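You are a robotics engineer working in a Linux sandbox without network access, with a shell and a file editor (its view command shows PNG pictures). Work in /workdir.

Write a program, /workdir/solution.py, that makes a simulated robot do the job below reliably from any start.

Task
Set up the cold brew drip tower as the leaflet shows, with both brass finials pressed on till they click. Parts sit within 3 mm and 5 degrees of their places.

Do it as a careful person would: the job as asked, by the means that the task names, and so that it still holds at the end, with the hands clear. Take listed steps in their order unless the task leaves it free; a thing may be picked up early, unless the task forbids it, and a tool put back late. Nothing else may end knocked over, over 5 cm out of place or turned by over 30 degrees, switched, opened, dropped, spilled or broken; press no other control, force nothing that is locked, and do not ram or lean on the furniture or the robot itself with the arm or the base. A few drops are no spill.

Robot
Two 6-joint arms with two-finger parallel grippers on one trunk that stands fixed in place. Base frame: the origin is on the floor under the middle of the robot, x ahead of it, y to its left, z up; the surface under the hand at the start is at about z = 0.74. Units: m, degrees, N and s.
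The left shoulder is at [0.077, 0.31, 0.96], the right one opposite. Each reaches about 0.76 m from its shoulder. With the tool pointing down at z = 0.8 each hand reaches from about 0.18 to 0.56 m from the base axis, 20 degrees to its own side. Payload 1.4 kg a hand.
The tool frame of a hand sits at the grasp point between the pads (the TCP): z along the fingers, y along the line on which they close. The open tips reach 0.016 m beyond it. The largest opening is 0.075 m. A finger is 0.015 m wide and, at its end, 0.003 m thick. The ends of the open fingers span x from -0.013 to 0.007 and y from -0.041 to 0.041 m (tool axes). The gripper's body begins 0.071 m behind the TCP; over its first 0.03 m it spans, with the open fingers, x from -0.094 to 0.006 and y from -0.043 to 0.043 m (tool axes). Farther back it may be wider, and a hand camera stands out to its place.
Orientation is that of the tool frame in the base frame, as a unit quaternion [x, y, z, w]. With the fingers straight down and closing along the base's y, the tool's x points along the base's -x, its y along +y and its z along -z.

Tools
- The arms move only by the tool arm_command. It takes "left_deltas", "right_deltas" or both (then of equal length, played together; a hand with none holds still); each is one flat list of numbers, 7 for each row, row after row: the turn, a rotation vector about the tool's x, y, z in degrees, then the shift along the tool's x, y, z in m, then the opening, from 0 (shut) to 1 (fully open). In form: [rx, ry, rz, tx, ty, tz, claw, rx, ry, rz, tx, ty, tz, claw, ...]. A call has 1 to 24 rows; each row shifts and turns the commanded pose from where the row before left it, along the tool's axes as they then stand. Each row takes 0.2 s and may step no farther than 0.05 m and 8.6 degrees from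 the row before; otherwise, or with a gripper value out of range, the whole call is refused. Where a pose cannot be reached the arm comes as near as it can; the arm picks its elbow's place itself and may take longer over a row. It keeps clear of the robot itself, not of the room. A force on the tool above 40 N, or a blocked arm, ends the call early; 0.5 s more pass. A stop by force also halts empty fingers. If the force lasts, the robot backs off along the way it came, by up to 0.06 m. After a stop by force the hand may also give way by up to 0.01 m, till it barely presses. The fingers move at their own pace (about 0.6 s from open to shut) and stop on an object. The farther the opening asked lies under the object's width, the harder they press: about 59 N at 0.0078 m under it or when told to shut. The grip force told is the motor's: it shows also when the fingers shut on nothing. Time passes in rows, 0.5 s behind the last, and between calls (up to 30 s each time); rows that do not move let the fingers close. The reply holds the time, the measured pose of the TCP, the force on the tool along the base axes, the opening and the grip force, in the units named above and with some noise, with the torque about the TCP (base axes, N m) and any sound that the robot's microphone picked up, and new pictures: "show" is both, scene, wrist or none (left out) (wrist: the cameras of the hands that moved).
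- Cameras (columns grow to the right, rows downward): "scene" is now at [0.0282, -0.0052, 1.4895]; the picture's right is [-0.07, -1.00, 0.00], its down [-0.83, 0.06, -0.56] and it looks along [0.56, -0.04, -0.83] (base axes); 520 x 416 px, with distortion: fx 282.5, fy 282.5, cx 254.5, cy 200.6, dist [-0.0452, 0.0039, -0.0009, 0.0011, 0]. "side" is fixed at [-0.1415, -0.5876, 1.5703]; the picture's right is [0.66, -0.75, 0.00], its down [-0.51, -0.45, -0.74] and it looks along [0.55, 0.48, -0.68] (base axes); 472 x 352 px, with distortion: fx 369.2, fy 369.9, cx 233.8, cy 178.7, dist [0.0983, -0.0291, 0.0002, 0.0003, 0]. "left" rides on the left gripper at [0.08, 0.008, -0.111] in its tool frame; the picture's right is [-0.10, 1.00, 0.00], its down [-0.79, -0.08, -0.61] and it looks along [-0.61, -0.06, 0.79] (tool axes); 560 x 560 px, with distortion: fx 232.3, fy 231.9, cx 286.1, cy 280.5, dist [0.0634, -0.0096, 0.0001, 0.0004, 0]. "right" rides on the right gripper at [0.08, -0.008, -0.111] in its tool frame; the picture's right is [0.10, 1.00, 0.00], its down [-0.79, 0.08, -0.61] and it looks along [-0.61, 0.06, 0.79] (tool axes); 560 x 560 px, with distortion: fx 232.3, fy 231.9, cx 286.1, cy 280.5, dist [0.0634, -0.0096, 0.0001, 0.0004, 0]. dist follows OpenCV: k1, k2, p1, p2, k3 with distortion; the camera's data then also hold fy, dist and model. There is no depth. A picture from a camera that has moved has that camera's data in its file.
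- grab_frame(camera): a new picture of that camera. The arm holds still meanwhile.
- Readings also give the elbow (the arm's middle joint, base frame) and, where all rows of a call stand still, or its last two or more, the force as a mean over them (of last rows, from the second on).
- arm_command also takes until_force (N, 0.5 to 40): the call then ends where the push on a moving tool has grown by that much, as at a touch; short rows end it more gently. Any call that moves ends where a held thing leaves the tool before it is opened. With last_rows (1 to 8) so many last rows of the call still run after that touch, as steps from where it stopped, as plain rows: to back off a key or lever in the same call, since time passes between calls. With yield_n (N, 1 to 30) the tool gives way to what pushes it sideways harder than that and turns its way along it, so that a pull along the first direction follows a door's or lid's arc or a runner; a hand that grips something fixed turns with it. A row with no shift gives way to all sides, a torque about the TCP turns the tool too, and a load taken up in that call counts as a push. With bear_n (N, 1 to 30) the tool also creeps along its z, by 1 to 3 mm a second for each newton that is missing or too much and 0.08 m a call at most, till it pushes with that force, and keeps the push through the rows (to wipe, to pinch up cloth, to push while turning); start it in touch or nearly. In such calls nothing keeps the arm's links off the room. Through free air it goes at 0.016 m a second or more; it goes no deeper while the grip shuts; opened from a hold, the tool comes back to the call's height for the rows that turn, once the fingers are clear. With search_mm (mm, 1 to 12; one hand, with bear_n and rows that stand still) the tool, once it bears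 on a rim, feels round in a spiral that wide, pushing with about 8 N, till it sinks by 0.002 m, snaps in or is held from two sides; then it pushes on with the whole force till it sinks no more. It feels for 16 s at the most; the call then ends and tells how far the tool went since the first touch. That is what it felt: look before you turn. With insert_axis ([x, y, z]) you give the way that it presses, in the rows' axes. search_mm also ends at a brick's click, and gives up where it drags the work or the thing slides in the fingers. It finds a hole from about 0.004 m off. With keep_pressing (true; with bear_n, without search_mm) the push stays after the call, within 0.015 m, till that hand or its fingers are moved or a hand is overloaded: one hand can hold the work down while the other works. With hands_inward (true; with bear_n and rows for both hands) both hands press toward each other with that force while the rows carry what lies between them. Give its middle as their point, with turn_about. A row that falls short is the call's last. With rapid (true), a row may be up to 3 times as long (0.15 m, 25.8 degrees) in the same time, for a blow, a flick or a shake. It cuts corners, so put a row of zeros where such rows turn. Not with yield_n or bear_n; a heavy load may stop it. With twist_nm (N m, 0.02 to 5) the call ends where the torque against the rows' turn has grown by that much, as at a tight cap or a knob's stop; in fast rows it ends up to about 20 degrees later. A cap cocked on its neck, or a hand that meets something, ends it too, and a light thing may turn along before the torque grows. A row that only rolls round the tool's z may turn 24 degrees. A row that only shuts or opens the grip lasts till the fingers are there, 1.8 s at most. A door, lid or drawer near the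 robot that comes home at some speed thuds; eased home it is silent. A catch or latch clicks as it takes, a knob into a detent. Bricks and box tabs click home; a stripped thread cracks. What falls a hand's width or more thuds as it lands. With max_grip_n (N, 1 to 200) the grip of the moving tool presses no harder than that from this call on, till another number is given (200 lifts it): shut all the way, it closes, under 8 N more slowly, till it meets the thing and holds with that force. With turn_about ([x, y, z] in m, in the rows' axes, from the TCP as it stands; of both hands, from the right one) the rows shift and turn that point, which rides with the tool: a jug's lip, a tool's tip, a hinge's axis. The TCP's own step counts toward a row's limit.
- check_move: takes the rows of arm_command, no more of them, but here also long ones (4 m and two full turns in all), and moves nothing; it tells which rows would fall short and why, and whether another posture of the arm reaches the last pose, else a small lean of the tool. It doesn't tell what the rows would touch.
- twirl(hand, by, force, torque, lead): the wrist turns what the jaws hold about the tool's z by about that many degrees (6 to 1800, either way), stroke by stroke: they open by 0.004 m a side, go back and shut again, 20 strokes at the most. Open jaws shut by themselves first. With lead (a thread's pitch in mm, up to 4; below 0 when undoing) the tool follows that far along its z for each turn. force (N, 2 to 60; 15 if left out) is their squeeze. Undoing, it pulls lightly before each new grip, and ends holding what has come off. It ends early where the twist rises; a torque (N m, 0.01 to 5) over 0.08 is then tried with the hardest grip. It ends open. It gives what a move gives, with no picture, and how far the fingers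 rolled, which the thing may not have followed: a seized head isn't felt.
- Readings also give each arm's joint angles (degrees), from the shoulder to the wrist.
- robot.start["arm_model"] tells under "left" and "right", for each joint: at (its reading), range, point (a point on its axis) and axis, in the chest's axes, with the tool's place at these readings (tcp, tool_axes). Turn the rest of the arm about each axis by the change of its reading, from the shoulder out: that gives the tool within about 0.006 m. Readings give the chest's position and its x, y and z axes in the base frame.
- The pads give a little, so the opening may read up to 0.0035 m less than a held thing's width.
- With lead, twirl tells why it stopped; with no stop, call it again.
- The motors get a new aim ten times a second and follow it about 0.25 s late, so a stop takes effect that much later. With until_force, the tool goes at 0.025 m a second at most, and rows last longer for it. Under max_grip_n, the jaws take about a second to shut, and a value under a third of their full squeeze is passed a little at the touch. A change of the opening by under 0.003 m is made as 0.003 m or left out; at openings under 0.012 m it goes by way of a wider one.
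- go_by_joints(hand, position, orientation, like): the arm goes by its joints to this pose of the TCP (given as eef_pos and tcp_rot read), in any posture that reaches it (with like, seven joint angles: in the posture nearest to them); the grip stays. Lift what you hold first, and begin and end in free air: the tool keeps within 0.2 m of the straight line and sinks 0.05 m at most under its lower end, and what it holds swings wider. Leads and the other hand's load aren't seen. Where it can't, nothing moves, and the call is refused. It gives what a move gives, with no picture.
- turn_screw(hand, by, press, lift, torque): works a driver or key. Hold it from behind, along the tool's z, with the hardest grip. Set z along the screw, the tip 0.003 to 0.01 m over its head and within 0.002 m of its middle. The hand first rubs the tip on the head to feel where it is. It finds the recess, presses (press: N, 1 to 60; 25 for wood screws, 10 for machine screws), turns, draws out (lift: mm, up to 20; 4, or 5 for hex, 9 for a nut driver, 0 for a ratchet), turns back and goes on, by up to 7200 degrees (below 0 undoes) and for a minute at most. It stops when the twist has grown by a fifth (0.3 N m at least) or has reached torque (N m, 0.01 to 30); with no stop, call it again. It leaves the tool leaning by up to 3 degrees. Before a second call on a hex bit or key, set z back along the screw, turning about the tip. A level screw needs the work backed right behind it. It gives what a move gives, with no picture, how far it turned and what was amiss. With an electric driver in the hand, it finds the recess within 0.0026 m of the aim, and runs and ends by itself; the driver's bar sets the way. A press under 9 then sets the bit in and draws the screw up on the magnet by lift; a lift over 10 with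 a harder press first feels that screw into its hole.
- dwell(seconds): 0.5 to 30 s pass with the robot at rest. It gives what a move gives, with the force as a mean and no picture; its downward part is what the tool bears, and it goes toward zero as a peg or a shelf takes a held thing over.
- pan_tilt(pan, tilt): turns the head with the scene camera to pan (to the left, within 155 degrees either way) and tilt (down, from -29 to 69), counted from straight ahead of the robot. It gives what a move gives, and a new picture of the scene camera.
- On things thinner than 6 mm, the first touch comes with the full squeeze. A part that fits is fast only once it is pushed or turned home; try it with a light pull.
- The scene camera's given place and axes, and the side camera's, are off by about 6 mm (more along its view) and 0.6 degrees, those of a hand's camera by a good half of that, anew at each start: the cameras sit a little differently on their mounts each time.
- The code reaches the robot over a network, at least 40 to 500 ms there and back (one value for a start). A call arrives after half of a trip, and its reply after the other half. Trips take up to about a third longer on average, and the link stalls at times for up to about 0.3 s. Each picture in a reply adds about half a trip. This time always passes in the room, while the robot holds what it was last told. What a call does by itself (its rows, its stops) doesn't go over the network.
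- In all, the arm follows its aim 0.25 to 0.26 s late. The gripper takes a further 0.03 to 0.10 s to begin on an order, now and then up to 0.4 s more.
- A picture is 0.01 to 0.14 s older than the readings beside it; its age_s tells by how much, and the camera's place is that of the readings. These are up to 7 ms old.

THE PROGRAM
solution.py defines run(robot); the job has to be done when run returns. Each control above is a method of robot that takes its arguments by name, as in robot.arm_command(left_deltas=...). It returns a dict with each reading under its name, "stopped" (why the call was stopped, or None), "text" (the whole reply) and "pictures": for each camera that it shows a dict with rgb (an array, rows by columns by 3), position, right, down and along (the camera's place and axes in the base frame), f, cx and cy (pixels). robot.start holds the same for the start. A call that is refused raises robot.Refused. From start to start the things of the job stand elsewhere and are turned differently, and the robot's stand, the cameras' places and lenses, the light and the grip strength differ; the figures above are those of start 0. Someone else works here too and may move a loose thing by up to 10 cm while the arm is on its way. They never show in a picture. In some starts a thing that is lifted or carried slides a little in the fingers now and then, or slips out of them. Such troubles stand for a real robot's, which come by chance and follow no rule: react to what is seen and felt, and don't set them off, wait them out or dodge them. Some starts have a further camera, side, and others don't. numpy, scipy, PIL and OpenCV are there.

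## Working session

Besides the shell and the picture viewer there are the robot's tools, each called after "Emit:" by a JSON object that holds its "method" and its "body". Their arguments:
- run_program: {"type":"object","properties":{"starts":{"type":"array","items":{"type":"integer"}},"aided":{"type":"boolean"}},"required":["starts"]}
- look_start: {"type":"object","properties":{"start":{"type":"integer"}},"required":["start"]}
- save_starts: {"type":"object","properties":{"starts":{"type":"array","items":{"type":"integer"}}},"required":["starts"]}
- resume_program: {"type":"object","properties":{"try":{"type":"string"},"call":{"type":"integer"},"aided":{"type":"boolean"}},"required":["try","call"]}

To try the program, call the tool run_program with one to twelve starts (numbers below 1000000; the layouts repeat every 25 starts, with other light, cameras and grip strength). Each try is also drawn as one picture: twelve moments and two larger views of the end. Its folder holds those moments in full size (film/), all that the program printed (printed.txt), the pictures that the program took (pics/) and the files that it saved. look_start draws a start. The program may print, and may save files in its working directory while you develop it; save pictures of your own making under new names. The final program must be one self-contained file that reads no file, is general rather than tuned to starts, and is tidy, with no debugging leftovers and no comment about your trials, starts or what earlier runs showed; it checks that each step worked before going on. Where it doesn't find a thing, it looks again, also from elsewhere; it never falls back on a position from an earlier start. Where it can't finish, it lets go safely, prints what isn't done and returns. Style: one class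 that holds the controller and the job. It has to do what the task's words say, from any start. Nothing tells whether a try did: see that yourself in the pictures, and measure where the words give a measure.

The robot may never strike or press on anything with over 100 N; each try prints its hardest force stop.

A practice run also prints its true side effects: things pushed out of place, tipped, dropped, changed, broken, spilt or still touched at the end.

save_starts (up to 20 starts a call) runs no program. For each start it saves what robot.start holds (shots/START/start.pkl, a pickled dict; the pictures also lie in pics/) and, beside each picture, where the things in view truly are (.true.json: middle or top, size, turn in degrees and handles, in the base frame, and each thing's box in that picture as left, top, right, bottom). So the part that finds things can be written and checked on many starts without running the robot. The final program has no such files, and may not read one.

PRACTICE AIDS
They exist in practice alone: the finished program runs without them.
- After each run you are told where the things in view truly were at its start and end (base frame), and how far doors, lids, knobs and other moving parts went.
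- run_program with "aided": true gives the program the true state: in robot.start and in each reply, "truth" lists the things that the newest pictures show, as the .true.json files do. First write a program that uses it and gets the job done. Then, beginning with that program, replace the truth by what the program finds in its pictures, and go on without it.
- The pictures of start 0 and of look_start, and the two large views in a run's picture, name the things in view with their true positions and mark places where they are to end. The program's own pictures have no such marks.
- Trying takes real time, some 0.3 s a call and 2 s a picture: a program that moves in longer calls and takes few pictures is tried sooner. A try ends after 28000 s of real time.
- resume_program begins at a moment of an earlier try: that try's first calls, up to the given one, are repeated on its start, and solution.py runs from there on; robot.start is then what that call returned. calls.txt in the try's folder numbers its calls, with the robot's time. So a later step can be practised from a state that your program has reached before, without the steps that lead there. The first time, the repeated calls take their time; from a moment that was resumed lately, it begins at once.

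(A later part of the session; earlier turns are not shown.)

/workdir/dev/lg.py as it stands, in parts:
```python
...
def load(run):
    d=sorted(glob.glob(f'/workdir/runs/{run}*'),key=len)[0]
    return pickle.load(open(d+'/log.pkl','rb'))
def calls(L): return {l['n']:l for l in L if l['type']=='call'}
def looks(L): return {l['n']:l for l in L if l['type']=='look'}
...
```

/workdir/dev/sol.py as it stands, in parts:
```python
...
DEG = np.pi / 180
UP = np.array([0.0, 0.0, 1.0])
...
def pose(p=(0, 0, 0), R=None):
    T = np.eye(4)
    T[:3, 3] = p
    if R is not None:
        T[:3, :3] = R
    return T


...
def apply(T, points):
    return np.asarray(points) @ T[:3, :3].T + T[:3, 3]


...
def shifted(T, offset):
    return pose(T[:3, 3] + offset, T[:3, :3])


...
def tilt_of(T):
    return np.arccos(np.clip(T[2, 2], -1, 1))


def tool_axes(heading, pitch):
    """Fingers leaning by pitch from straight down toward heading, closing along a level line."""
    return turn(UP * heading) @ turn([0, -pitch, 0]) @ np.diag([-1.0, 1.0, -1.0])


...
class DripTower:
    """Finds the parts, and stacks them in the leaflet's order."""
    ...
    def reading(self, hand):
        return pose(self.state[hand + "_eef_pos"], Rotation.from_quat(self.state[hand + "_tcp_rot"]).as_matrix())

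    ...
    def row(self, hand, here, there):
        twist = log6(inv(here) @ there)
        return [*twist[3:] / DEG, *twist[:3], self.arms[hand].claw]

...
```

```bash
cd /workdir; sed -n 290,570p dev/job.py
```

```text
        """The tool pose that grips a part standing at T. A plate is taken between its big hole and one end."""
        R = tool_axes(heading, pitch)
        point = apply(T, [0, end * 0.0585, height])
        return pose(point - HANDLING[part.kind].ahead * R[:, 2], R)

    def ready_pose(self, part, grip):
        """Where the open hand waits before it goes down to a grip."""
        if part.kind == "plate":
            return shifted(grip, 0.03 * UP)
        return shifted(grip, 0.015 * UP - 0.035 * grip[:3, 2])

    def best_heading(self, hand, part, T, pitch, height, end, rise):
        """The heading at which the hand is most at ease gripping a part at T, and the cost of it."""
        how = HANDLING[part.kind]
        natural = bearing(hand, T[:3, 3])
        if end:
            headings = [(heading_of(T) + np.pi / 2) % np.pi - np.pi / 2]
        else:
            headings = natural + np.arange(-60, 61, 10) * DEG
        options = []
        for heading in headings:
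            grip = self.grip_pose(part, T, heading, pitch, height, end)
            poses = [grip, self.ready_pose(part, grip), shifted(grip, rise * UP)]
            room = self.room(hand, poses)
            if room > 1.5 * DEG:
                options.append((heading, poses, room))
        if not options:
            return None, np.inf
        kept, part.local = part.local, inv(world(part.parent)) @ T if part.parent else T
        body, fingers = self.clearance(hand, [P for _, poses, _ in options for P in poses], how.gap, part)
        part.local = kept
        best = None, np.inf
        for (heading, _, room), near, close in zip(options, body.reshape(-1, 3).min(1), fingers.reshape(-1, 3).min(1)):
            if near < 0.003 or close < -0.001:
                continue
            cost = (abs(heading - natural) / DEG / 25) ** 2 + (max(12 - room / DEG, 0) / 4) ** 2 \
                + (max(22 - near / MM, 0) / 6) ** 2 + (max(12 - close / MM, 0) / 5) ** 2
            if cost < best[1]:
                best = heading, cost
        return best

    def plan(self, step):
        """Chooses the part, the hand and the grip for a step."""
        kind, seat, depth = step.kind, self.seat_pose(step), step.entry - step.z
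        how = HANDLING[kind]
        plans = []
        spare_parts = [p for p in self.parts if p.kind == kind and all(p is not other for other in self.placed)]
        for part in spare_parts:
            aside = apply(inv(world(self.things["base"])), world(part)[:3, 3])[1]
            nearer = max(world(p)[0, 3] for p in spare_parts) - world(part)[0, 3]
            for hand in HANDS:
                across = 5.0 * (aside * side_of(hand) < -0.08) + 30 * nearer * (kind == "plate")
                for pitch in (np.arange(20, 41, 2.5) if kind == "plate" else np.arange(20, 71, 5)) * DEG:
                    wedged = (max(pitch / DEG - 35, 0) / 1.5) ** 2 * (kind == "plate")
                    for rank, height in enumerate(how.heights):
                        for end in (-1, 1) if kind == "plate" else (0,):
                            taking, a = self.best_heading(hand, part, world(part), pitch, height, end, 0.05)
                            if taking is None:
                                continue
                            putting, b = self.best_heading(hand, part, seat, pitch, height, end, depth + how.hover)
                            if putting is not None:
                                cost = a + b + across + wedged + ((pitch - how.pitch) / DEG / 10) ** 2 + 0.7 * rank
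                                plans.append(SimpleNamespace(part=part, hand=hand, pitch=pitch, height=height, end=end,
                                                             taking=taking, putting=putting, cost=cost))
        best = None
        for plan in sorted(plans, key=lambda plan: plan.cost)[:12]:
            if best is not None and plan.cost > best.cost:
                break
            start, goal = [self.grip_pose(plan.part, T, heading, plan.pitch, plan.height, plan.end)
                           for T, heading in ((world(plan.part), plan.taking), (seat, plan.putting))]
            _, spare = self.route(plan.hand, shifted(start, how.rise * UP), shifted(goal, (depth + how.hover) * UP),
                                  how.width, plan.part, inv(start) @ world(plan.part))
            plan.cost += (max(-spare / MM, 0) / 3) ** 2
            if spare > -0.012 and (best is None or plan.cost < best.cost):
                best = plan
        if best is None:
            raise Trouble(f"no hand can bring the {kind} to its place")
        return best

    # ------------------------------------------------------------ the job

    def grip_leeway(self, hand, slide, deep, swing):
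        """How the held part may shift in the fingers: across and along the camera's sight (mm), and about their
        closing line (degrees)."""
        arm = self.arms[hand]
        sight = (apply(arm.held.local, arm.held.shape.centre) - arm.camera.local[:3, 3]) * [1, 0, 1]
        sight /= np.linalg.norm(sight)
        in_tool = np.diag([0, 0, 0, 0.5 * DEG, swing * DEG, 0.5 * DEG])
        in_tool[:3, :3] = np.c_[slide * np.cross([0, 1, 0], sight), [0, 0.4, 0], deep * sight] * MM
        if arm.held.kind == "plate":
            in_tool += np.diag([0, 0.5 * MM, 0, 1.5 * DEG, 0, 1.5 * DEG])
        return adjoint(inv(arm.held.local)) @ in_tool

    def watch(self, hand, **options):
        """Looks with a hand that holds a part, and follows the part if it has slid in the fingers."""
        part = self.arms[hand].held
        self.check_grip(hand)
        seen = self.look(hand, **options)
        if seen.match[part.name] < 0.85 * part.match:
            kept = part.local
            found = locate(seen.view, [part], part, self.grip_leeway(hand, 6, 4, 10), list(self.things.values()))
            if found.mean > seen.match[part.name] + 0.08:
                part.home = part.local
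                seen = self.look(hand, **options)
            else:
                part.local = kept
        self.check(seen, part)
        part.match = seen.match[part.name]
        return seen

    def take(self, plan):
        hand, part, how = plan.hand, plan.part, HANDLING[plan.part.kind]
        arm = self.arms[hand]

        def grip():
            T = world(part)
            heading = heading_of(T) if plan.end else plan.taking
            return self.grip_pose(part, T, heading, plan.pitch, plan.height, plan.end)

        arm.claw = min(how.gap / 0.075, 1.0)
        self.travel(hand, self.ready_pose(part, grip()))
        self.check(self.look(hand, unsure=[(part, spread(2, 0.1, 0.1, 1))]), part)
        part.home = None
        near = between(grip(), self.ready_pose(part, grip()), 0.5 if plan.end else 0.25)
        self.move(hand, [near], 0.015, settle=True)
        self.check(self.look(hand), part)
        self.move(hand, [grip()], 0.004)
        if np.linalg.norm(grip()[:3, 3] - self.tool(hand)[:3, 3]) > 0.002:
            self.move(hand, [grip()], 0.004)
        self.set_fingers(hand, 0, max_grip_n=200)
        attach(part, arm.tool)
        arm.held = part
        self.check_grip(hand)
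        if not plan.end:
            part.local[1, 3] -= apply(part.local, [0, 0, plan.height])[1]
        self.move(hand, [shifted(self.tool(hand), how.rise * UP)], 0.008)
        part.home, part.match, part.doubt = part.local, 0.7, self.grip_leeway(hand, 2, 0.7, 1.5)
        self.watch(hand, settled=False)
        part.home, part.doubt = part.local, self.grip_leeway(hand, 1, 0.15, 1)

    def seat_pose(self, step):
        """Where a part's foot belongs: on the pegs or in the opening of the parts below it, as they truly stand."""
        base = world(self.things["base"])
        seat = base @ pose([0, step.y, step.z])
        tops = [apply(world(self.placed[k]), [0, 0, step.entry - STEPS[k].z]) for k in step.on]
        if tops:
            seat[:2, 3] = np.mean(tops, 0)[:2]
        if len(tops) == 2:
            line = (tops[1] - tops[0]) * np.sign(STEPS[step.on[1]].y)
            seat[:3, :3] = turn(UP * np.arctan2(-line[0], line[1]))
        return seat

    def put(self, plan, step):
        hand, part, how = plan.hand, plan.part, HANDLING[plan.part.kind]
        arm = self.arms[hand]
        base = self.things["base"]
        depth = step.entry - step.z
        seat = node("seat", inv(world(base)) @ self.seat_pose(step), base)

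        def over(height):
            T = world(seat)
            if not plan.end:
                T = pose(T[:3, 3], turn(UP * heading_of(pose(R=tool_axes(plan.putting, plan.pitch)) @ part.local)))
            return shifted(T, height * UP) @ inv(part.local)

        def offset(**options):
            self.watch(hand, **options)
            return inv(world(seat)) @ world(part)

        def eased(height, share):
            """The pose at a height that makes good only a share of the sideways error, lest it overshoots."""
            goal = over(height)
            T = between(self.tool(hand), goal, share)
            return shifted(T, ((goal @ part.local)[2, 3] - (T @ part.local)[2, 3]) * UP)

        def line_up():
            for share in (1.0, 0.7, 0.7, 0.7):
                seat.local = inv(world(base)) @ self.seat_pose(step)
                self.move(hand, [eased(depth + 0.005, share)], 0.008, settle=True)
                off = offset()
                if np.hypot(*off[:2, 3]) < 0.0008 and tilt_of(off) < 1.2 * DEG:
                    break
            return off[2, 3]

        def lower(height):
            """Goes down in short steps; returns whether the part got to its seat."""
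            floor, lag = 0.0025 * (part.kind == "finial"), 0.0
            while height > floor + 0.002 and lag < 0.004:
                goal = max(min(height, depth + 0.002) - 0.006 + np.clip(lag, 0, 0.003), floor + 0.0008)
                self.move(hand, [eased(goal, 0.5)], 0.003, until_force=15)
                off = offset(settled=False)
                height = off[2, 3]
                lag = max(lag + height - goal, 0)
                if np.hypot(*off[:2, 3]) > 0.004:
                    break
            return height < floor + 0.0035

        self.travel(hand, over(how.hover + depth))
        offset()
        for _ in range(6):
            if lower(line_up()):
                break
            self.move(hand, [eased(depth + 0.008, 0.5)], 0.004)
            offset(settled=False)
        else:
            raise Trouble(f"the {part.kind} does not go onto its seat")
        if part.kind == "finial":
            self.press(hand, part, world(seat))
        self.set_fingers(hand, 0, max_grip_n=6)
        self.set_fingers(hand, self.opening(hand) + 0.004)
        self.set_fingers(hand, how.gap)
        arm.held = None
        attach(part, base)
        part.local = part.home = pose([0, step.y, step.z], turn(UP * heading_of(part.local) * (not plan.end)))
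        part.doubt = spread(how.play, 0.15, 0.15, 0.3)
        self.placed.append(part)
        self.move(hand, [self.ready_pose(part, self.tool(hand))], 0.01)
        self.check(self.look(hand, settled=False), part)

    def press(self, hand, part, seat):
        """Pushes a held finial straight down, harder step by step, till it snaps. The arm is soft, so each joint
        is aimed ahead by what it will give, and the camera keeps the pillar from being pushed aside."""
        arm = self.arms[hand]
        swaying = [p.name for p, step in zip(self.placed, STEPS) if step.z > 0.14]
        gap = seat[:3, 3] - world(part)[:3, 3]
        true, aim, last = shifted(self.tool(hand), gap), self.reading(hand), arm.last
        rest, drift = shifted(aim, gap), np.zeros(3)

        def push(force):
            nonlocal aim
            goal = leaning(hand, true, -force * UP) @ inv(true) @ shifted(rest, -drift)
            path = [between(aim, goal, share) for share in (0, 0.25, 0.5, 0.75, 1, 1, 1)]
            aim = goal
            return self.command(hand, [self.row(hand, a, b) for a, b in zip(path, path[1:])])

        self.heard = ""
        for force in range(6, 35, 4):
            if push(force):
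                aim = self.reading(hand)
                break
            if "snap" in self.heard or "click" in self.heard:
                break
            arm.tool.local = true
            self.look(hand, settled=False, ignore=swaying, leeway=spread(1.5, 0.7, 0.8, 0.8))
            aside = np.r_[(world(part) - seat)[:2, 3], 0]
            if np.linalg.norm(aside) > 0.006:
                break
            drift += 0.6 * aside
        drift /= 2
        push(force / 2)
        drift[:] = 0
        arm.last = last
        push(0)
        if "snap" not in self.heard and "click" not in self.heard:
            raise Trouble("the finial did not click")

    def build(self):
        if not self.things:
            self.survey()
        for step in STEPS[len(self.placed):]:
            plan = self.plan(step)
            for hand in HANDS:
                if hand != plan.hand:
                    self.park(hand)
            self.take(plan)
            self.put(plan, step)
        for hand in HANDS:
            self.park(hand)


def run(robot):
    DripTower(robot).build()
```

```bash
cd /workdir; cat dev/hook.py dev/lg.py dev/sumry.py dev/pl.sh dev/t_plan.py dev/util.py
```

```text
# ---- dev logging (not part of the final program)
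import pickle, time, traceback, copy, os
KINDS = {'drip tower base':'base','long pillar':'long pillar','short pillar':'short pillar','holder plate':'plate','small carafe':'carafe','grounds chamber':'grounds chamber','stem filter':'filter','water chamber':'water chamber','chamber lid':'lid','brass finial':'finial','tower glass tray':'glass tray','tower frame tray':'frame tray'}
LOG = []
def r1(v, k=1): return ' '.join(f'{x:.{k}f}' for x in np.ravel(v))
class Spy:
    def __init__(s, robot):
        s.r = robot; s.start = robot.start; s.Refused = robot.Refused; s.n = 0; s.truth = robot.start.get('truth'); s.pic = None; s.clock = 0
    def __getattr__(s, name):
        def call(**kw):
            rep = getattr(s.r, name)(**kw); s.n += 1
            if rep.get('pictures'): s.truth = rep.get('truth'); s.pic = list(rep['pictures'].values())[0]
            s.clock = rep.get('clock', s.clock)
            LOG.append(dict(type='call', n=s.n, name=name, kw=kw, rep={k: v for k, v in rep.items()}))
            if name == 'arm_command':
                h = 'left' if 'left_deltas' in kw else 'right'
                extra = [l for l in rep['text'].split('\n') if not l.startswith(('left_', 'right_', 'clock', 'chest', 'head', 'left joints', 'right joints'))]
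                opts = {k: v for k, v in kw.items() if 'deltas' not in k and k != 'insert_axis'}
                if extra or opts or rep['stopped'] or h + '_mean force' in rep:
                    print(f'  #{s.n} t{s.clock} {h} {opts} F {rep[h+"_force"]} open {rep[h+"_opening"]*1000:.1f} grip {rep[h+"_grip_force"]} stop {str(rep["stopped"])[:90]}', [e for e in extra if not e.startswith('stopped')])
            return rep
        return call
def true_foot(t):
    return np.array(t['centre'])
def snapshot(job):
    return {k: (t.parent.name if t.parent else None, t.local.copy()) for k, t in list(job.things.items()) + [(h, a.tool) for h, a in job.arms.items()] + [(h + ' camera', a.camera) for h, a in job.arms.items()]}
def wrap(name, fn):
    orig = getattr(DripTower, name)
    setattr(DripTower, name, lambda self, *a, **k: fn(orig, self, *a, **k))
def _look(orig, self, hand, *a, **k):
    before = snapshot(self); T0 = self.tool(hand).copy(); t0 = time.process_time()
    res = orig(self, hand, *a, **k)
    spy = self.robot; part = getattr(self, '_part', None); s = ''
    if part is not None:
        s = f'{part.name} m {res.match.get(part.name,0):.2f}/{res.count.get(part.name,0)}'
        if part is self.arms[hand].held:
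            d = part.local @ inv(before[part.name][1]); s += f' slid {r1(d[:3,3]/MM)} {r1(log6(d)[3:]/DEG)}'
        base = world(self.things['base']); T = inv(base) @ world(part)
        if abs(T[1, 3]) < 0.09:
            s += f' at {r1(T[:3,3]/MM)} tilt {r1(T[:2,2]/DEG)}' + (f' yaw {heading_of(T)/DEG:.1f}' if part.kind == 'plate' else '')
            tr = [t for t in spy.truth or [] if KINDS.get(t['name']) == part.kind]; tb = [t for t in spy.truth or [] if t['name'] == 'drip tower base']
            if tr and tb:
                c = apply(world(part), part.shape.centre); t = min(tr, key=lambda t: np.linalg.norm(t['centre'] - c))
                v = (np.array(t['centre']) - tb[0]['centre']) @ base[:3, :3]
                s += f' | true mid {r1(v[:2]/MM,0)} foot {(t["foot_top_z"][0]-TABLE)/MM:.0f} tilt {t["tilt"]}'
    print(f' #{spy.n} look {hand[0]} scene {res.scene:.2f} dhand {r1((self.tool(hand)[:3,3]-T0[:3,3])/MM)} {s} cpu {time.process_time()-t0:.1f}')
    LOG.append(dict(type='look', n=spy.n, hand=hand, before=before, after=snapshot(self), truth=spy.truth, opening=self.opening(hand), reading=self.reading(hand), match=res.match, count=res.count, part=part and part.name))
    return res
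def _plan(orig, self, *a, **k):
    pickle.dump({k: v for k, v in self.__dict__.items() if k not in ('robot', 'state')}, open(f'state{self.robot.n}.pkl', 'wb'))
    t0 = time.process_time(); p = orig(self, *a, **k); self._part = p.part
    print(f'PLAN #{self.robot.n} t{self.robot.clock} {p.part.name} {p.hand} pitch {p.pitch/DEG:.0f} h {p.height/MM:.0f} end {p.end} az {p.taking/DEG:.0f}->{p.putting/DEG:.0f} cost {p.cost:.1f} cpu {time.process_time()-t0:.1f}')
    return p
wrap('look', _look); wrap('plan', _plan)
_run = run
def run(robot):
    spy = Spy(robot); LOG.append(dict(type='start', rep=robot.start))
    try:
        if robot.start.get('clock', 1) > 0.5:
            path, n = open('/workdir/dev/resume.txt').read().split(); spy.n = int(n)
            job = DripTower.__new__(DripTower); job.__dict__.update(pickle.load(open(f'/workdir/runs/{path}/state{n}.pkl', 'rb')))
            job.robot = spy; job.state = spy.dwell(seconds=0.5)
            for t in job.things.values(): t.shape = SHAPES[getattr(t, 'kind', t.name)]
            job.build()
        else:
            _run(spy)
        print('DONE')
    except Exception as e:
        print('TROUBLE', e if isinstance(e, Trouble) else traceback.format_exc()[-700:])
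        spy.dwell(seconds=2); spy.grab_frame(camera='scene')
    finally:
        pickle.dump(LOG, open('log.pkl', 'wb'))
        print('cpu', round(time.process_time()), 'calls', spy.n); print(' ' * 2500)
import sys,pickle; sys.path.insert(0,'/workdir/dev')
import numpy as np, cv2
from util import sheet, up
from sol import *
np.set_printoptions(precision=1,suppress=True,linewidth=200)
import glob
def load(run):
    d=sorted(glob.glob(f'/workdir/runs/{run}*'),key=len)[0]
    return pickle.load(open(d+'/log.pkl','rb'))
def calls(L): return {l['n']:l for l in L if l['type']=='call'}
def looks(L): return {l['n']:l for l in L if l['type']=='look'}
def pic(C,n): return list(C[n]['rep']['pictures'].values())[0]
def show(run,ns,name='a.png',cols=3,crop=None,zoom=1):
    C=calls(load(run)); ims=[up(pic(C,n)['rgb']) for n in ns]
    if crop: ims=[i[crop[1]:crop[3],crop[0]:crop[2]] for i in ims]
    if zoom!=1: ims=[cv2.resize(np.ascontiguousarray(i),None,fx=zoom,fy=zoom,interpolation=cv2.INTER_CUBIC) for i in ims]
    sheet(ims,name,cols,ns)
def rd(rep,h): return pose(rep[h+'_eef_pos'],Rotation.from_quat(rep[h+'_tcp_rot']).as_matrix())
def trace(run,a,b):
    C=calls(load(run)); prev={}
    for n in sorted(C):
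        c=C[n]; r=c['rep']
        if c['name']!='arm_command': continue
        h='left' if 'left_deltas' in c['kw'] else 'right'; T=rd(r,h)
        if a<=n<=b and h in prev:
            P=prev[h]; G=P.copy()
            for row in np.reshape(c['kw'][h+'_deltas'],(-1,7)): G=G@exp6(np.r_[row[3:6],row[:3]*DEG])
            print(n,h[0],{k:v for k,v in c['kw'].items() if 'delt' not in k and k!='insert_axis'},'cmd',(G[:3,3]-P[:3,3])/MM,'got',(T[:3,3]-P[:3,3])/MM,'rot',log6(inv(G)@T)[3:]/DEG,'F',r[h+'_force'],'j',r[h+'_joint angles'])
        prev[h]=T
def kind_of(name): return name if name in SHAPES else name.rsplit(' ',1)[0]
def scene(snap):
    N={k:node(k,T.copy(),None,SHAPES.get(kind_of(k))) for k,(p,T) in snap.items()}
    for k,(p,T) in snap.items(): N[k].parent=N[p] if p else None
    return N
def view_of(L,n,which='after'):
    l=looks(L)[n]; N=scene(l[which]); v=make_view(pic(calls(L),n),N[l['hand']+' camera']); mask_own_gripper(v,l['opening'])
    return v,N,[t for t in N.values() if t.shape is not None],l
def draw(v,things,zoom=2,crop=None):
    im=cv2.resize(v.image.astype(np.uint8),None,fx=zoom,fy=zoom,interpolation=cv2.INTER_CUBIC)
    for s in edge_samples(v,things,things,4.0):
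        for u in s.uv: cv2.circle(im,tuple(np.round((u+.5)*zoom-.5).astype(int)),1,(0,255,0),-1)
    im=up(im[::1]) if im.shape[0]==560 else (im[::-1,::-1] if v.size[0]==560 else im)
    return im[crop[1]*zoom:crop[3]*zoom,crop[0]*zoom:crop[2]*zoom] if crop else im
def overlay(run,ns,name='a.png',cols=2,zoom=2,crop=None,which='after'):
    L=load(run); sheet([draw(*view_of(L,n,which)[::2],zoom,crop) for n in ns],name,cols,ns)
def score(cases,shape,scale=0.6):
    tot=cnt=0
    for v,N,things,name in cases:
        p=N[name]; probe=node('probe',np.eye(4),p,shape)
        for s in edge_samples(v,[probe],[t for t in things if t is not p],1.5):
            find_edges(s,3); edge_equations(s,[],scale); tot+=s.match.sum(); cnt+=len(s.match)
    return tot/max(cnt,1)
import sys; sys.path.insert(0,'/workdir/dev')
from lg import *
from bias import KINDS
def events(L):
    prev=None; out=[]; last={}
    for l in L:
        tr=l.get('truth') if l['type']=='look' else (l['rep'].get('truth') if l['type']=='start' else None)
        if not tr: continue
        held=[kind_of(k) for k,(p,T) in l.get('after',{}).items() if p in HANDS and 'camera' not in k]
        for t in tr:
            k=KINDS.get(t['name']); c=np.array(t['centre'])
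            if k is None: continue
            olds=last.setdefault(k,[]); d=[np.linalg.norm(c-o) for o in olds]
            if l['type']!='start' and d and min(d)>0.007 and k not in held and not (l.get('part') and kind_of(l['part'])==k and l['after'][l['part']][0]=='base' and t['tilt']<3):
                out.append(f"#{l['n']} {k} moved {min(d)/MM:.0f}mm to {c.tolist()} tilt {t['tilt']} (job: {l.get('part')})")
            if not d or min(d)>0.002: olds.append(c)
        if l['type']=='look' and l['part'] and l['after'][l['part']][0] in HANDS:
            p=l['part']; T=l['after'][p][1]
            if prev and prev[0]==p:
                d=T@inv(prev[1]); e=log6(d)
                if np.linalg.norm(e[:3])>0.002 or np.linalg.norm(e[3:])>2*DEG: out.append(f"#{l['n']} {p} slid {e[:3]/MM} {e[3:]/DEG}")
            prev=p,T
    return out
for run in [r.split('/')[-1] for a in sys.argv[1:] for r in sorted(glob.glob(f'/workdir/runs/{a}*'))]:
    txt=[l for l in open(f'/workdir/runs/{run}/printed.txt').read().split('\n') if l.strip()]
    plans=[(i,l.split()) for i,l in enumerate(txt) if l.startswith('PLAN')]; s=''
    for (i,w),(j,_) in zip(plans,plans[1:]+[(len(txt),0)]):
        h='L' if 'left' in w else 'R'; s+=f" {w[3][:2]}{h}{w[w.index('pitch')+1]}:{sum(' look ' in l for l in txt[i:j])}"
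    print(run,s,'\n   ',' | '.join(l[:150] for l in txt if not l.startswith((' ','PLAN'))))
    try:
        for e in events(load(run))[:8]: print('     ',e)
    except FileNotFoundError: print('     no log')
#!/bin/bash
grep -v '^ *$' /workdir/runs/$1*/printed.txt | sed -E 's/ cpu [0-9.]+$//; s/ stop None//; s/\[\]//; s/ chamber//; s/ pillar//' | grep -v "until_force': 15} F" | cut -c1-190
import sys; sys.path.insert(0,'/workdir/dev')
from sol import *
import pickle,json,time
KINDS = {'drip tower base':'base','tower glass tray':'glass tray','tower frame tray':'frame tray'}
def make(i,seed=None):
    st=pickle.load(open(f'/workdir/shots/{i}/start.pkl','rb'))
    keep=DripTower.find_mount; DripTower.find_mount=lambda *a:0
    J=DripTower(SimpleNamespace(start=st)); DripTower.find_mount=keep
    if seed is not None:
        rng=np.random.default_rng(seed)
        for h in HANDS:
            w=rng.normal(size=error_terms(h,np.eye(4)@pose([.4,0,.9],tool_axes(0,.3))).shape[1]); w[:6]=rng.uniform(-1,1,6)*1.2; w[6:]*=0.3
            J.arms[h].lessons=[]
            for p in (0.2,0.8):
                for y in (0,0.25):
                    T=pose([0.45,y*side_of(h),0.9],tool_axes(0,p)); J.learn(h,T,error_terms(h,T)@w,spread(1,1,.2,.2)**2)
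    for t in json.load(open(f'/workdir/shots/{i}/pics/000_scene.true.json'))['things']:
        if t['name'] in KINDS:
            n=KINDS[t['name']]; J.things[n]=node(n,pose(t['centre'][:2]+[TABLE],turn(UP*(t['yaw']+90)*DEG)),None,SHAPES[n],kind=n,home=None)
    for k,(kind,tray,place) in enumerate(KIT):
        p=node(f'{kind} {k}',pose(np.array(place)*MM),J.things[tray],SHAPES[kind],kind=kind,home=None); J.things[p.name]=p; J.parts.append(p)
    return J
if __name__=='__main__':
  for a in sys.argv[1:]:
    i,_,seed=a.partition(':'); J=make(int(i),int(seed) if seed else None); s=''; t0=time.time()
    for step in STEPS:
        try: p=J.plan(step); part=p.part; s+=f' {step.kind[:2]}{p.hand[0].upper()}{p.pitch/DEG:.0f}:{p.cost:.0f}'
        except Exception as e: s+=f' [{step.kind} NONE]'; part=[q for q in J.parts if q.kind==step.kind and all(q is not r for r in J.placed)][0]
        part.parent=J.things['base']; part.local=pose([0,step.y,step.z]); J.placed.append(part)
    print(a,s,'%.0fs'%(time.time()-t0),flush=True)
import pickle,numpy as np,cv2
from PIL import Image
def pics(run):
    L=pickle.load(open(f'/workdir/runs/{run}/log.pkl','rb')); out=[]; last=None
    for l in L:
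        if 'left_eef_pos' in l: last=l
        for c,p in l.get('pictures',{}).items(): out.append(dict(cam=c,pic=p,tag=l['tag'],state=last,truth=l.get('truth')))
    return out
def sheet(ims,name,cols=4,labels=None):
    h=max(i.shape[0] for i in ims); w=max(i.shape[1] for i in ims); rows=-(-len(ims)//cols)
    W=np.zeros((rows*h,cols*w,3),np.uint8)
    for j,im in enumerate(ims):
        im=np.ascontiguousarray(im).copy()
        cv2.putText(im,str(labels[j]) if labels else str(j),(4,18),0,0.6,(0,255,255),2)
        W[(j//cols)*h:(j//cols)*h+im.shape[0],(j%cols)*w:(j%cols)*w+im.shape[1]]=im
    Image.fromarray(W).save('/workdir/v/'+name)
def up(im): return im[::-1,::-1] if im.shape[0]==560 else im
def plot(series,name='a.png',W=1400,H=150,xt=None):
    out=[]
    for label,y,c in series:
        im=np.full((H,W,3),255,np.uint8); y=np.asarray(y,float); lo,hi=np.percentile(y,[2,98]); m=(hi-lo)*.25+1e-9; lo-=m; hi+=m
        P=np.c_[40+np.arange(len(y))*(W-60)/len(y),(hi-y)/(hi-lo)*H].round().astype(np.int32)
        z=int(hi/(hi-lo)*H); cv2.line(im,(0,z),(W,z),(180,180,180)); cv2.polylines(im,[P],False,(200,200,200))
        for p,k in zip(P,c): cv2.circle(im,tuple(map(int,p)),4,(int(130+125*k),int(130-130*abs(k)),int(130-125*k)),-1)
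        cv2.putText(im,f'{label} {lo:.2f}..{hi:.2f}',(4,14),0,.5,(0,0,0)); im[-1]=0; out.append(im)
    Image.fromarray(np.vstack(out)).save('/workdir/v/'+name)
```

```bash
cd /workdir; cat dev/base.py; ls runs | head -50; dev/pl.sh 015_start41 | tail -12; python3 - <<'E'
import sys; sys.path.insert(0,'dev')
from lg import *
L=load('015_start41'); C=calls(L)
for n in sorted(C)[-8:]:
    print(n,C[n]['name'],C[n]['rep']['stopped']); 
    if C[n]['name']=='arm_command': print(C[n]['rep']['text'][:900])
print(list(C[n]['rep'].keys()))
print(L[0]['rep'].keys())
print(L[0]['rep']['text'][:3000])
E
```

```text
import numpy as np, pickle, time
VERB=False
from scipy.spatial.transform import Rotation as Rot
def tool_R(az, pitch, roll=0):
    # az: heading of the approach (deg), pitch: lean of the fingers from straight down toward heading
    R0=np.diag([-1.,1,-1])
    return Rot.from_euler('z',az,degrees=True).as_matrix()@Rot.from_euler('y',-pitch,degrees=True).as_matrix()@R0@Rot.from_euler('z',roll,degrees=True).as_matrix()
class H:
    def __init__(s,robot):
        s.r=robot; s.last=robot.start; s.log=[]
        s.cmd={h:s.meas(h) for h in ('left','right')}
        s.claw={'left':1.0,'right':1.0}
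    def meas(s,h):
        return np.array(s.last[h+'_eef_pos']),Rot.from_quat(s.last[h+'_tcp_rot']).as_matrix()
    def keep(s,rep,tag):
        if 'left_eef_pos' in rep: s.last=rep
        d=dict(rep); d['tag']=tag; d['cmd']={h:(p.copy(),R.copy()) for h,(p,R) in s.cmd.items()}
        s.log.append(d); return rep
    def rows(s,h,p,R,claw,step=0.04,rstep=7,hold=0):
        p0,R0=s.cmd[h]
        rv=Rot.from_matrix(R0.T@R).as_rotvec()
        n=int(max(1,np.ceil(np.linalg.norm(p-p0)/step),np.ceil(np.degrees(np.linalg.norm(rv))/rstep)))
        out=[];Rk=R0
        for k in range(n):
            out.append(list(np.degrees(rv)/n)+list(Rk.T@(p-p0)/n)+[claw])
            Rk=Rk@Rot.from_rotvec(rv/n).as_matrix()
        out+= [[0,0,0,0,0,0,claw]]*hold
        return out
    def move(s,h,p,R=None,claw=None,step=0.04,rstep=7,hold=0,tag='',fresh=False,**kw):
        if fresh: s.cmd[h]=s.meas(h)
        p=np.array(p,float); R=s.cmd[h][1] if R is None else R
        if claw is not None: s.claw[h]=claw
        rows=s.rows(h,p,R,s.claw[h],step,rstep,hold)
        s.cmd[h]=(p,R)
        for i in range(0,len(rows),24):
            rep=s.r.arm_command(**{h+'_deltas':[float(x) for r in rows[i:i+24] for x in r]},**kw)
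            s.keep(rep,tag)
        q,Q=s.meas(h)
        if VERB: print(tag,h,'t',rep['clock'],'err mm',np.round((q-p)*1000,1),'deg',np.round(np.degrees(Rot.from_matrix(Q@R.T).as_rotvec()),1),'F',rep[h+'_force'],'stop',rep['stopped'],'q',rep[h+'_joint angles'])
        return rep
    def shot(s,cam,tag=''):
        return s.keep(s.r.grab_frame(camera=cam),tag)
    def save(s):
        pickle.dump(s.log,open('log.pkl','wb'))
003_start4
004_start0
005_start22
006_start22
007_start22
008_start22
009_start22
010_start22
011_start22
012_start0
012_start1
012_start2
012_start22
012_start3
013_start3
014_start3
015_start26
015_start27
015_start29
015_start33
015_start38
015_start40
015_start41
015_start42
  #239 t326.6 left {} F [-0.3, -0.3, 1.4] open 46.2 grip 0.0 
 #241 look l scene 0.75 dhand -0.4 0.4 -0.2 short 3 m 0.84/158 at -0.2 74.8 147.0 tilt 0.1 -0.0 | true mid -1 75 foot 147 tilt 0
PLAN #241 t328.2 plate 4 left pitch 35 h 6 end 1 az 1->2 cost 11.9
  #242 t331.5 left {} F [0.3, 0.4, -1.0] open 74.9 grip 0.0 ["left hand out of reach, approached as far as the arm can: row 8 (row 8: the arm would meet the robot's body; short by 0.015 m an
 #243 look l scene 0.73 dhand -0.2 2.4 -1.5 plate 4 m 0.82/481
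  #244 t333.0 left {} F [-0.5, 0.0, 2.0] open 74.9 grip 0.1 ["left hand out of reach, approached as far as the arm can: row 1 (row 1: the arm would meet the robot's body; short by 0.004 m an
 #245 look l scene 0.73 dhand 0.4 0.2 -0.1 plate 4 m 0.82/479
  #246 t333.9 left {} F [0.7, -0.3, 0.8] open 74.9 grip 0.1 ["left hand out of reach, approached as far as the arm can: row 1 (row 1: the arm would meet the robot's body; short by 0.004 m an
  #247 t334.7 left {} F [-0.9, 0.0, 1.8] open 74.9 grip 0.1 ["left hand out of reach, approached as far as the arm can: row 1 (row 1: the arm would meet the robot's body; short by 0.003 m an
  #248 t336.1 left {'max_grip_n': 200} F [0.1, -0.1, 1.3] open 0.0 grip 43.0 
TROUBLE the plate is not in the fingers
cpu 48 calls 250
243 grab_frame None
244 arm_command None
clock: 333.0
left_eef_pos: [0.3126, 0.1597, 0.8321]
left_tcp_rot: [0.039, 0.939, -0.014, 0.341]
left_force: [-0.5, 0.0, 2.0]
left_wrist_torque: [0.02, 0.03, 0.0]
left_opening: 0.0749
left_grip_force: 0.1
left_joint angles: [36.7, -4.3, 0.0, 152.0, -3.0, 109.8, 25.5]
left_elbow: [0.0599, 0.3001, 1.2232]
left hand out of reach, approached as far as the arm can: row 1 (row 1: the arm would meet the robot's body; short by 0.004 m and 0.0 degrees)
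right_eef_pos: [0.266, -0.4252, 1.0217]
right_tcp_rot: [0.141, 0.981, -0.013, 0.132]
right_force: [-0.3, 0.4, -0.3]
right_wrist_torque: [-0.01, -0.02, -0.06]
right_opening: 0.036
right_grip_force: 0.0
right_joint angles: [-31.8, -10.1, 0.0, 103.4, 72.1, 85.4, -14.9]
right_elbow: [0.0381, -0.2859, 1.22]
left joints allow a turn about the tool's z of: [150.0, -90.0]
chest position: [0.0, -0.0, 0.9601]
chest axes: [[1.0, 0.0, 0.0], [0.0, 1.0, 0.0], [0.
245 grab_frame None
246 arm_command None
clock: 333.9
left_eef_pos: [0.3125, 0.1597, 0.832]
left_tcp_rot: [0.039, 0.939, -0.014, 0.341]
left_force: [0.7, -0.3, 0.8]
left_wrist_torque: [0.03, 0.0, -0.03]
left_opening: 0.0749
left_grip_force: 0.1
left_joint angles: [36.7, -4.3, 0.0, 152.0, -3.0, 109.8, 25.5]
left_elbow: [0.0599, 0.3001, 1.2232]
left hand out of reach, approached as far as the arm can: row 1 (row 1: the arm would meet the robot's body; short by 0.004 m and 0.0 degrees)
right_eef_pos: [0.266, -0.4252, 1.0217]
right_tcp_rot: [0.141, 0.981, -0.013, 0.132]
right_force: [-0.7, 0.3, -0.6]
right_wrist_torque: [-0.01, 0.03, -0.03]
right_opening: 0.036
right_grip_force: 0.0
right_joint angles: [-31.8, -10.1, 0.0, 103.4, 72.1, 85.4, -14.9]
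right_elbow: [0.0381, -0.2859, 1.22]
left joints allow a turn about the tool's z of: [150.0, -90.0]
chest position: [0.0, -0.0, 0.9601]
chest axes: [[1.0, 0.0, 0.0], [0.0, 1.0, 0.0], [0.0
247 arm_command None
clock: 334.7
left_eef_pos: [0.3125, 0.1597, 0.832]
left_tcp_rot: [0.039, 0.939, -0.014, 0.341]
left_force: [-0.9, 0.0, 1.8]
left_wrist_torque: [0.0, 0.03, 0.0]
left_opening: 0.0749
left_grip_force: 0.1
left_joint angles: [36.7, -4.3, 0.0, 152.0, -3.0, 109.8, 25.5]
left_elbow: [0.0599, 0.3001, 1.2232]
left hand out of reach, approached as far as the arm can: row 1 (row 1: the arm would meet the robot's body; short by 0.003 m and 0.0 degrees)
right_eef_pos: [0.266, -0.4252, 1.0217]
right_tcp_rot: [0.141, 0.981, -0.013, 0.132]
right_force: [0.0, 0.2, 0.1]
right_wrist_torque: [-0.02, -0.04, -0.01]
right_opening: 0.036
right_grip_force: 0.0
right_joint angles: [-31.8, -10.1, 0.0, 103.4, 72.1, 85.4, -14.9]
right_elbow: [0.0381, -0.2859, 1.22]
left joints allow a turn about the tool's z of: [150.0, -90.0]
chest position: [0.0, -0.0, 0.9601]
chest axes: [[1.0, 0.0, 0.0], [0.0, 1.0, 0.0], [0.0, 0
248 arm_command None
clock: 336.1
left_eef_pos: [0.3126, 0.1602, 0.8319]
left_tcp_rot: [0.039, 0.94, -0.013, 0.339]
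left_force: [0.1, -0.1, 1.3]
left_mean force: [-0.73, 0.66, 0.8]
left_wrist_torque: [0.0, -0.01, 0.04]
left_opening: 0.0
left_grip_force: 43.0
left_joint angles: [36.5, -4.3, 0.0, 151.9, -2.8, 109.7, 25.5]
left_elbow: [0.0599, 0.3001, 1.2232]
right_eef_pos: [0.266, -0.4252, 1.0217]
right_tcp_rot: [0.141, 0.981, -0.013, 0.132]
right_force: [0.1, -0.5, -0.3]
right_mean force: [0.03, 0.23, 0.07]
right_wrist_torque: [-0.03, -0.03, -0.03]
right_opening: 0.036
right_grip_force: 0.0
right_joint angles: [-31.8, -10.1, 0.0, 103.4, 72.1, 85.4, -14.9]
right_elbow: [0.0381, -0.2859, 1.22]
left joints allow a turn about the tool's z of: [150.0, -90.0]
chest position: [0.0, -0.0, 0.9601]
chest axes: [[1.0, 0.0, 0.0], [0.0, 1.0, 0.0], [0.0, 0.0, 1.0]]
head pan, tilt: [-0.1, 55.1]
249 dwell None
250 grab_frame None
['stopped', 'text', 'taken', 'truth', 'pictures']
dict_keys(['stopped', 'text', 'clock', 'left_eef_pos', 'left_tcp_rot', 'left_force', 'left_wrist_torque', 'left_opening', 'left_grip_force', 'left_joint angles', 'left_elbow', 'right_eef_pos', 'right_tcp_rot', 'right_force', 'right_wrist_torque', 'right_opening', 'right_grip_force', 'right_joint angles', 'right_elbow', 'chest position', 'chest axes', 'head pan, tilt', 'truth', 'pictures', 'arm_model'])
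clock: 0.0
left_eef_pos: [0.3004, 0.3921, 0.9632]
left_tcp_rot: [0.0, 1.0, 0.003, -0.003]
left_force: [0.1, 0.3, 0.5]
left_wrist_torque: [0.02, 0.0, 0.02]
left_opening: 0.0749
left_grip_force: 0.1
left_joint angles: [-17.7, 6.1, 0.0, 102.0, 72.0, 90.4, -17.7]
left_elbow: [0.1062, 0.3151, 1.2232]
right_eef_pos: [0.3615, -0.3353, 0.9631]
right_tcp_rot: [-0.001, 1.0, 0.001, 0.002]
right_force: [-0.5, 1.5, 0.4]
right_wrist_torque: [0.0, 0.03, 0.0]
right_opening: 0.0749
right_grip_force: 0.1
right_joint angles: [-5.8, 16.5, 0.0, 89.4, 73.9, 89.9, -6.0]
right_elbow: [0.1538, -0.3099, 1.2129]
chest position: [0.0, -0.0, 0.9601]
chest axes: [[1.0, -0.0004, 0.0], [0.0004, 1.0, 0.0], [0.0, 0.0, 1.0]]
head pan, tilt: [-12.5, 64.5]
```

```bash
cd /workdir; cat > dev/e5.py <<'E'


import pickle, time
def run(robot):
    J = DripTower(robot); out = []
    hand = 'left'; here = J.reading(hand)
    def probe(T, via=None):
        path = [here] + ([via] if via is not None else []) + [T]
        rows = [J.row(hand, a, b) for a, b in zip(path, path[1:])]
        rep = robot.check_move(left_deltas=np.ravel(rows).tolist())
        out.append((T, rep)); return rep
    t0 = time.time()
    for x, y, pitch, az in [(0.3126,0.16,40,0),(0.30,0.16,40,0),(0.28,0.16,40,0),(0.26,0.16,40,0),(0.3126,0.10,40,0),(0.3126,0.22,40,0),(0.3126,0.30,40,0),(0.3126,0.38,40,0),(0.33,0.16,40,0),(0.35,0.16,40,0),(0.28,0.16,20,0),(0.25,0.16,20,0),(0.25,0.30,0,0),(0.22,0.0,0,0),(0.3,0.0,40,0),(0.3,0.5,40,30)]:
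        T = pose([x, y, 0.76], tool_axes(az*DEG, pitch*DEG))
        rep = probe(T, shifted(T, 0.2*UP))
        print(x, y, pitch, az, {k: v for k, v in rep.items() if k != 'pictures'})
    print(time.time()-t0)
    pickle.dump(out, open('probe.pkl', 'wb'))
E
cat dev/sol.py dev/e5.py > solution.py
```

```text
(no output)
```

Emit:
{"method": "run_program", "body": {"starts": [41], "aided": true}}

```text
start 41: the program ran to its end; ended at 2 s after 16 calls; force stops 0; side effects: none; picture: runs/016_start41/film.png
truly, at the start (base frame, m): drip tower base middle [0.408, -0.123, 0.758], turned -87.0 degrees; long pillar middle [0.513, 0.223, 0.812], turned -89.0 degrees; long pillar middle [0.513, 0.163, 0.812], turned -89.0 degrees; holder plate middle [0.304, 0.131, 0.761], turned -89.0 degrees; short pillar middle [0.514, 0.103, 0.8], turned -89.0 degrees; short pillar middle [0.515, 0.043, 0.8], turned -89.0 degrees; holder plate middle [0.419, 0.132, 0.761], turned -89.0 degrees; small carafe middle [0.478, -0.426, 0.786], turned -87.0 degrees; grounds chamber middle [0.376, -0.307, 0.774], turned -87.0 degrees; stem filter middle [0.381, -0.391, 0.783], turned -87.0 degrees; water chamber middle [0.471, -0.306, 0.803], turned -87.0 degrees; chamber lid middle [0.386, -0.474, 0.76], turned -87.0 degrees; brass finial middle [0.303, -0.351, 0.758], turned -87.0 degrees; brass finial middle [0.308, -0.431, 0.758], turned -87.0 degrees; tower glass tray middle [0.401, -0.385, 0.762], turned -87.0 degrees; tower frame tray middle [0.399, 0.132, 0.748], turned -89.0 degrees
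truly, at the end (base frame, m): drip tower base middle [0.408, -0.123, 0.758], turned -87.0 degrees; long pillar middle [0.513, 0.223, 0.812], turned -89.0 degrees; long pillar middle [0.513, 0.163, 0.812], turned -89.0 degrees; holder plate middle [0.304, 0.131, 0.761], turned -89.0 degrees; short pillar middle [0.514, 0.103, 0.8], turned -89.0 degrees; short pillar middle [0.515, 0.043, 0.8], turned -89.0 degrees; holder plate middle [0.419, 0.132, 0.761], turned -89.0 degrees; small carafe middle [0.478, -0.426, 0.786], turned -87.0 degrees; grounds chamber middle [0.376, -0.307, 0.774], turned -87.0 degrees; stem filter middle [0.381, -0.391, 0.783], turned -87.0 degrees; water chamber middle [0.471, -0.306, 0.803], turned -87.0 degrees; chamber lid middle [0.386, -0.474, 0.76], turned -87.0 degrees; brass finial middle [0.303, -0.351, 0.758], turned -87.0 degrees; brass finial middle [0.308, -0.431, 0.758], turned -87.0 degrees; tower glass tray middle [0.401, -0.385, 0.762], turned -87.0 degrees; tower frame tray middle [0.399, 0.132, 0.748], turned -89.0 degrees
nd 0.0 degrees; no clear posture reaches the last pose from here; it does with the tool turned by [-10.0, -6.0, -10.0] degrees about the base axes)", 'truth': [{'name': 'drip tower base', 'centre': [0.408, -0.123, 0.758], 'size': [0.2, 0.125, 0.036], 'yaw': -87.0, 'tilt': 0, 'foot_top_z': [0.74, 0.776]}, {'name': 'long pillar', 'centre': [0.513, 0.223, 0.812], 'size': [0.024, 0.024, 0.137], 'yaw': -89.0, 'tilt': 0, 'foot_top_z': [0.744, 0.881]}, {'name': 'long pillar', 'centre': [0.513, 0.163, 0.812], 'size': [0.024, 0.024, 0.137], 'yaw': -89.0, 'tilt': 0, 'foot_top_z': [0.744, 0.881]}, {'name': 'holder plate', 'centre': [0.304, 0.131, 0.761], 'size': [0.184, 0.084, 0.01], 'yaw': -89.0, 'tilt': 0, 'foot_top_z':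 [0.756, 0.766]}, {'name': 'short pillar', 'centre': [0.514, 0.103, 0.8], 'size': [0.024, 0.024, 0.112], 'yaw': -89.0, 'tilt': 0, 'foot_top_z': [0.744, 0.856]}, {'name': 'short pillar', 'centre': [0.515, 0.043, 0.8], 'size': [0.024, 0.024, 0.112], 'yaw': -89.0, 'tilt': 0, 'foot_top_z': [0.744, 0.856]}, {'name': 'holder plate', 'centre': [0.419, 0.132, 0.761], 'size': [0.184, 0.084, 0.01], 'yaw': -89.0, 'tilt': 0, 'foot_top_z': [0.756, 0.766]}, {'name': 'small carafe', 'centre': [0.478, -0.426, 0.786], 'size': [0.072, 0.072, 0.085], 'yaw': -87.0, 'tilt': 0, 'foot_top_z': [0.744, 0.829]}, {'name': 'grounds chamber', 'centre': [0.376, -0.307, 0.774], 'size': [0.059, 0.059, 0.06], 'yaw': -87.0, 'tilt': 0, 'foot_top_z': [0.744, 0.804]}, {'name': 'stem filter', 'centre': [0.381, -0.391, 0.783], 'size': [0.042, 0.042, 0.079], 'yaw': -87.0, 'tilt': 0, 'foot_top_z': [0.744, 0.823]}, {'name': 'water chamber', 'centre': [0.471, -0.306, 0.803], 'size': [0.059, 0.059, 0.115], 'yaw': -87.0, 'tilt': 0, 'foot_top_z': [0.746, 0.861]}, {'name': 'chamber lid', 'centre': [0.386, -0.474, 0.76], 'size': [0.06, 0.06, 0.033], 'yaw': -87.0, 'tilt': 0, 'foot_top_z': [0.744, 0.777]}, {'name': 'brass finial', 'centre': [0.303, -0.351, 0.758], 'size': [0.022, 0.022, 0.029], 'yaw': -87.0, 'tilt': 0, 'foot_top_z': [0.744, 0.773]}, {'name': 'brass finial', 'centre': [0.308, -0.431, 0.758], 'size': [0.022, 0.022, 0.029], 'yaw': -87.0, 'tilt': 0, 'foot_top_z': [0.744, 0.773]}, {'name': 'tower glass tray', 'centre': [0.401, -0.385, 0.762], 'size': [0.26, 0.26, 0.044], 'yaw': -87.0, 'tilt': 0, 'foot_top_z': [0.74, 0.784]}, {'name': 'tower frame tray', 'centre': [0.399, 0.132, 0.748], 'size': [0.26, 0.3, 0.017], 'yaw': -89.0, 'tilt': 0, 'foot_top_z': [0.74, 0.757]}]}
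1.7298195362091064
```

```bash
cd /workdir; python3 - <<'E'
import sys; sys.path.insert(0,'dev')
from lg import *
out=pickle.load(open('runs/016_start41/probe.pkl','rb'))
print(out[0][1].keys()); print(out[0][1]['text'])
import re
for T,rep in out:
    print(T[:3,3]*1000, round(tilt_of(T@pose(R=np.diag([-1,1,-1.])))/DEG), re.sub(r'; no clear.*','',rep['text'].replace('\n',' '))[-170:])
E
```

```text
dict_keys(['stopped', 'text', 'left hand would fall short', 'truth', 'pictures'])
left hand would fall short: row 2 (row 2: the arm would meet the robot's body; short by 0.074 m and 0.0 degrees; no clear posture reaches the last pose from here; it does with the tool turned by [-8.0, 11.0, -7.0] degrees about the base axes)
[312.6 160.  760. ] 40 left hand would fall short: row 2 (row 2: the arm would meet the robot's body; short by 0.074 m and 0.0 degrees
[300. 160. 760.] 40 left hand would fall short: row 2 (row 2: the arm would meet the robot's body; short by 0.077 m and 0.0 degrees
[280. 160. 760.] 40 left hand would fall short: row 2 (row 2: the arm would meet the robot's body; short by 0.078 m and 0.0 degrees
[260. 160. 760.] 40 left hand would fall short: row 2 (row 2: the arm would meet the robot's body; short by 0.078 m and 0.0 degrees
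[312.6 100.  760. ] 40 left hand would fall short: row 2 (row 2: the arm would meet the robot's body; short by 0.075 m and 0.0 degrees
[312.6 220.  760. ] 40 left hand would fall short: row 2 (row 2: the arm would meet the robot's body; short by 0.074 m and 0.0 degrees
[312.6 300.  760. ] 40 left hand would fall short: row 2 (row 2: the arm would meet the robot's body; short by 0.074 m and 0.0 degrees
[312.6 380.  760. ] 40 left hand would fall short: row 2 (row 2: the arm would meet the robot's body; short by 0.074 m and 0.0 degrees
[330. 160. 760.] 40 every row is in reach
[350. 160. 760.] 40 every row is in reach
[280. 160. 760.] 20 left hand would fall short: row 2 (row 2: the arm would meet the robot's body; short by 0.033 m and 0.0 degrees
[250. 160. 760.] 20 left hand would fall short: row 2 (row 2: the arm would meet the robot's body; short by 0.033 m and 0.0 degrees
[250. 300. 760.] 0 every row is in reach
[220.   0. 760.] 0 every row is in reach
[300.   0. 760.] 40 left hand would fall short: row 2 (row 2: the arm would meet the robot's body; short by 0.076 m and 0.0 degrees
[300. 500. 760.] 40 left hand would fall short: row 2 (row 2: the arm would meet the robot's body; short by 0.072 m and 0.0 degrees
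```

```bash
cd /workdir; cat > dev/e5.py <<'E'


import pickle, time
def run(robot):
    J = DripTower(robot)
    hand = 'left'; here = J.reading(hand)
    def ok(T):
        path = [here, shifted(T, (0.97-T[2,3])*UP), T]
        rows = [J.row(hand, a, b) for a, b in zip(path, path[1:])]
        return 'body' not in robot.check_move(left_deltas=np.ravel(rows).tolist())['text']
    for y, pitch, az, z in [(0.16,10,0,.76),(0.16,20,0,.76),(0.16,30,0,.76),(0.16,40,0,.76),(0.16,55,0,.78),(0.16,70,0,.82),(0.3,40,0,.76),(0.0,30,-30,.76),(0.5,40,20,.76),(0.58,40,20,.76),(0.16,-20,0,.76),(0.16,0,90,.76),(0.3,40,0,.86),(0.3,60,0,.90)]:
        lo, hi = 0.2, 0.38
        for _ in range(7):
            x = (lo+hi)/2
            if ok(pose([x, y, z], tool_axes(az*DEG, pitch*DEG))): hi = x
            else: lo = x
        T = pose([hi, y, z], tool_axes(az*DEG, pitch*DEG))
        print(y, pitch, az, z, 'x', round(hi,4), 'ball', np.round(apply(T,[.086,0,-.119])*1000), 'wrist', np.round(apply(T,[-.044,0,-.166])*1000))
E
cat dev/sol.py dev/e5.py > solution.py
python3 - <<'E'
import sys; sys.path.insert(0,'dev')
from lg import *
L=load('015_start27'); lk=looks(L)
print([(n,l['part']) for n,l in lk.items() if l['part'] and 'plate' in l['part']])
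E
```

```text
[(90, 'plate 5'), (92, 'plate 5'), (96, 'plate 5'), (99, 'plate 5'), (101, 'plate 5'), (103, 'plate 5'), (105, 'plate 5'), (107, 'plate 5'), (109, 'plate 5'), (111, 'plate 5'), (116, 'plate 5'), (306, 'plate 4'), (308, 'plate 4'), (312, 'plate 4'), (315, 'plate 4'), (317, 'plate 4'), (319, 'plate 4'), (321, 'plate 4'), (323, 'plate 4'), (325, 'plate 4'), (327, 'plate 4'), (329, 'plate 4'), (331, 'plate 4'), (336, 'plate 4')]
```

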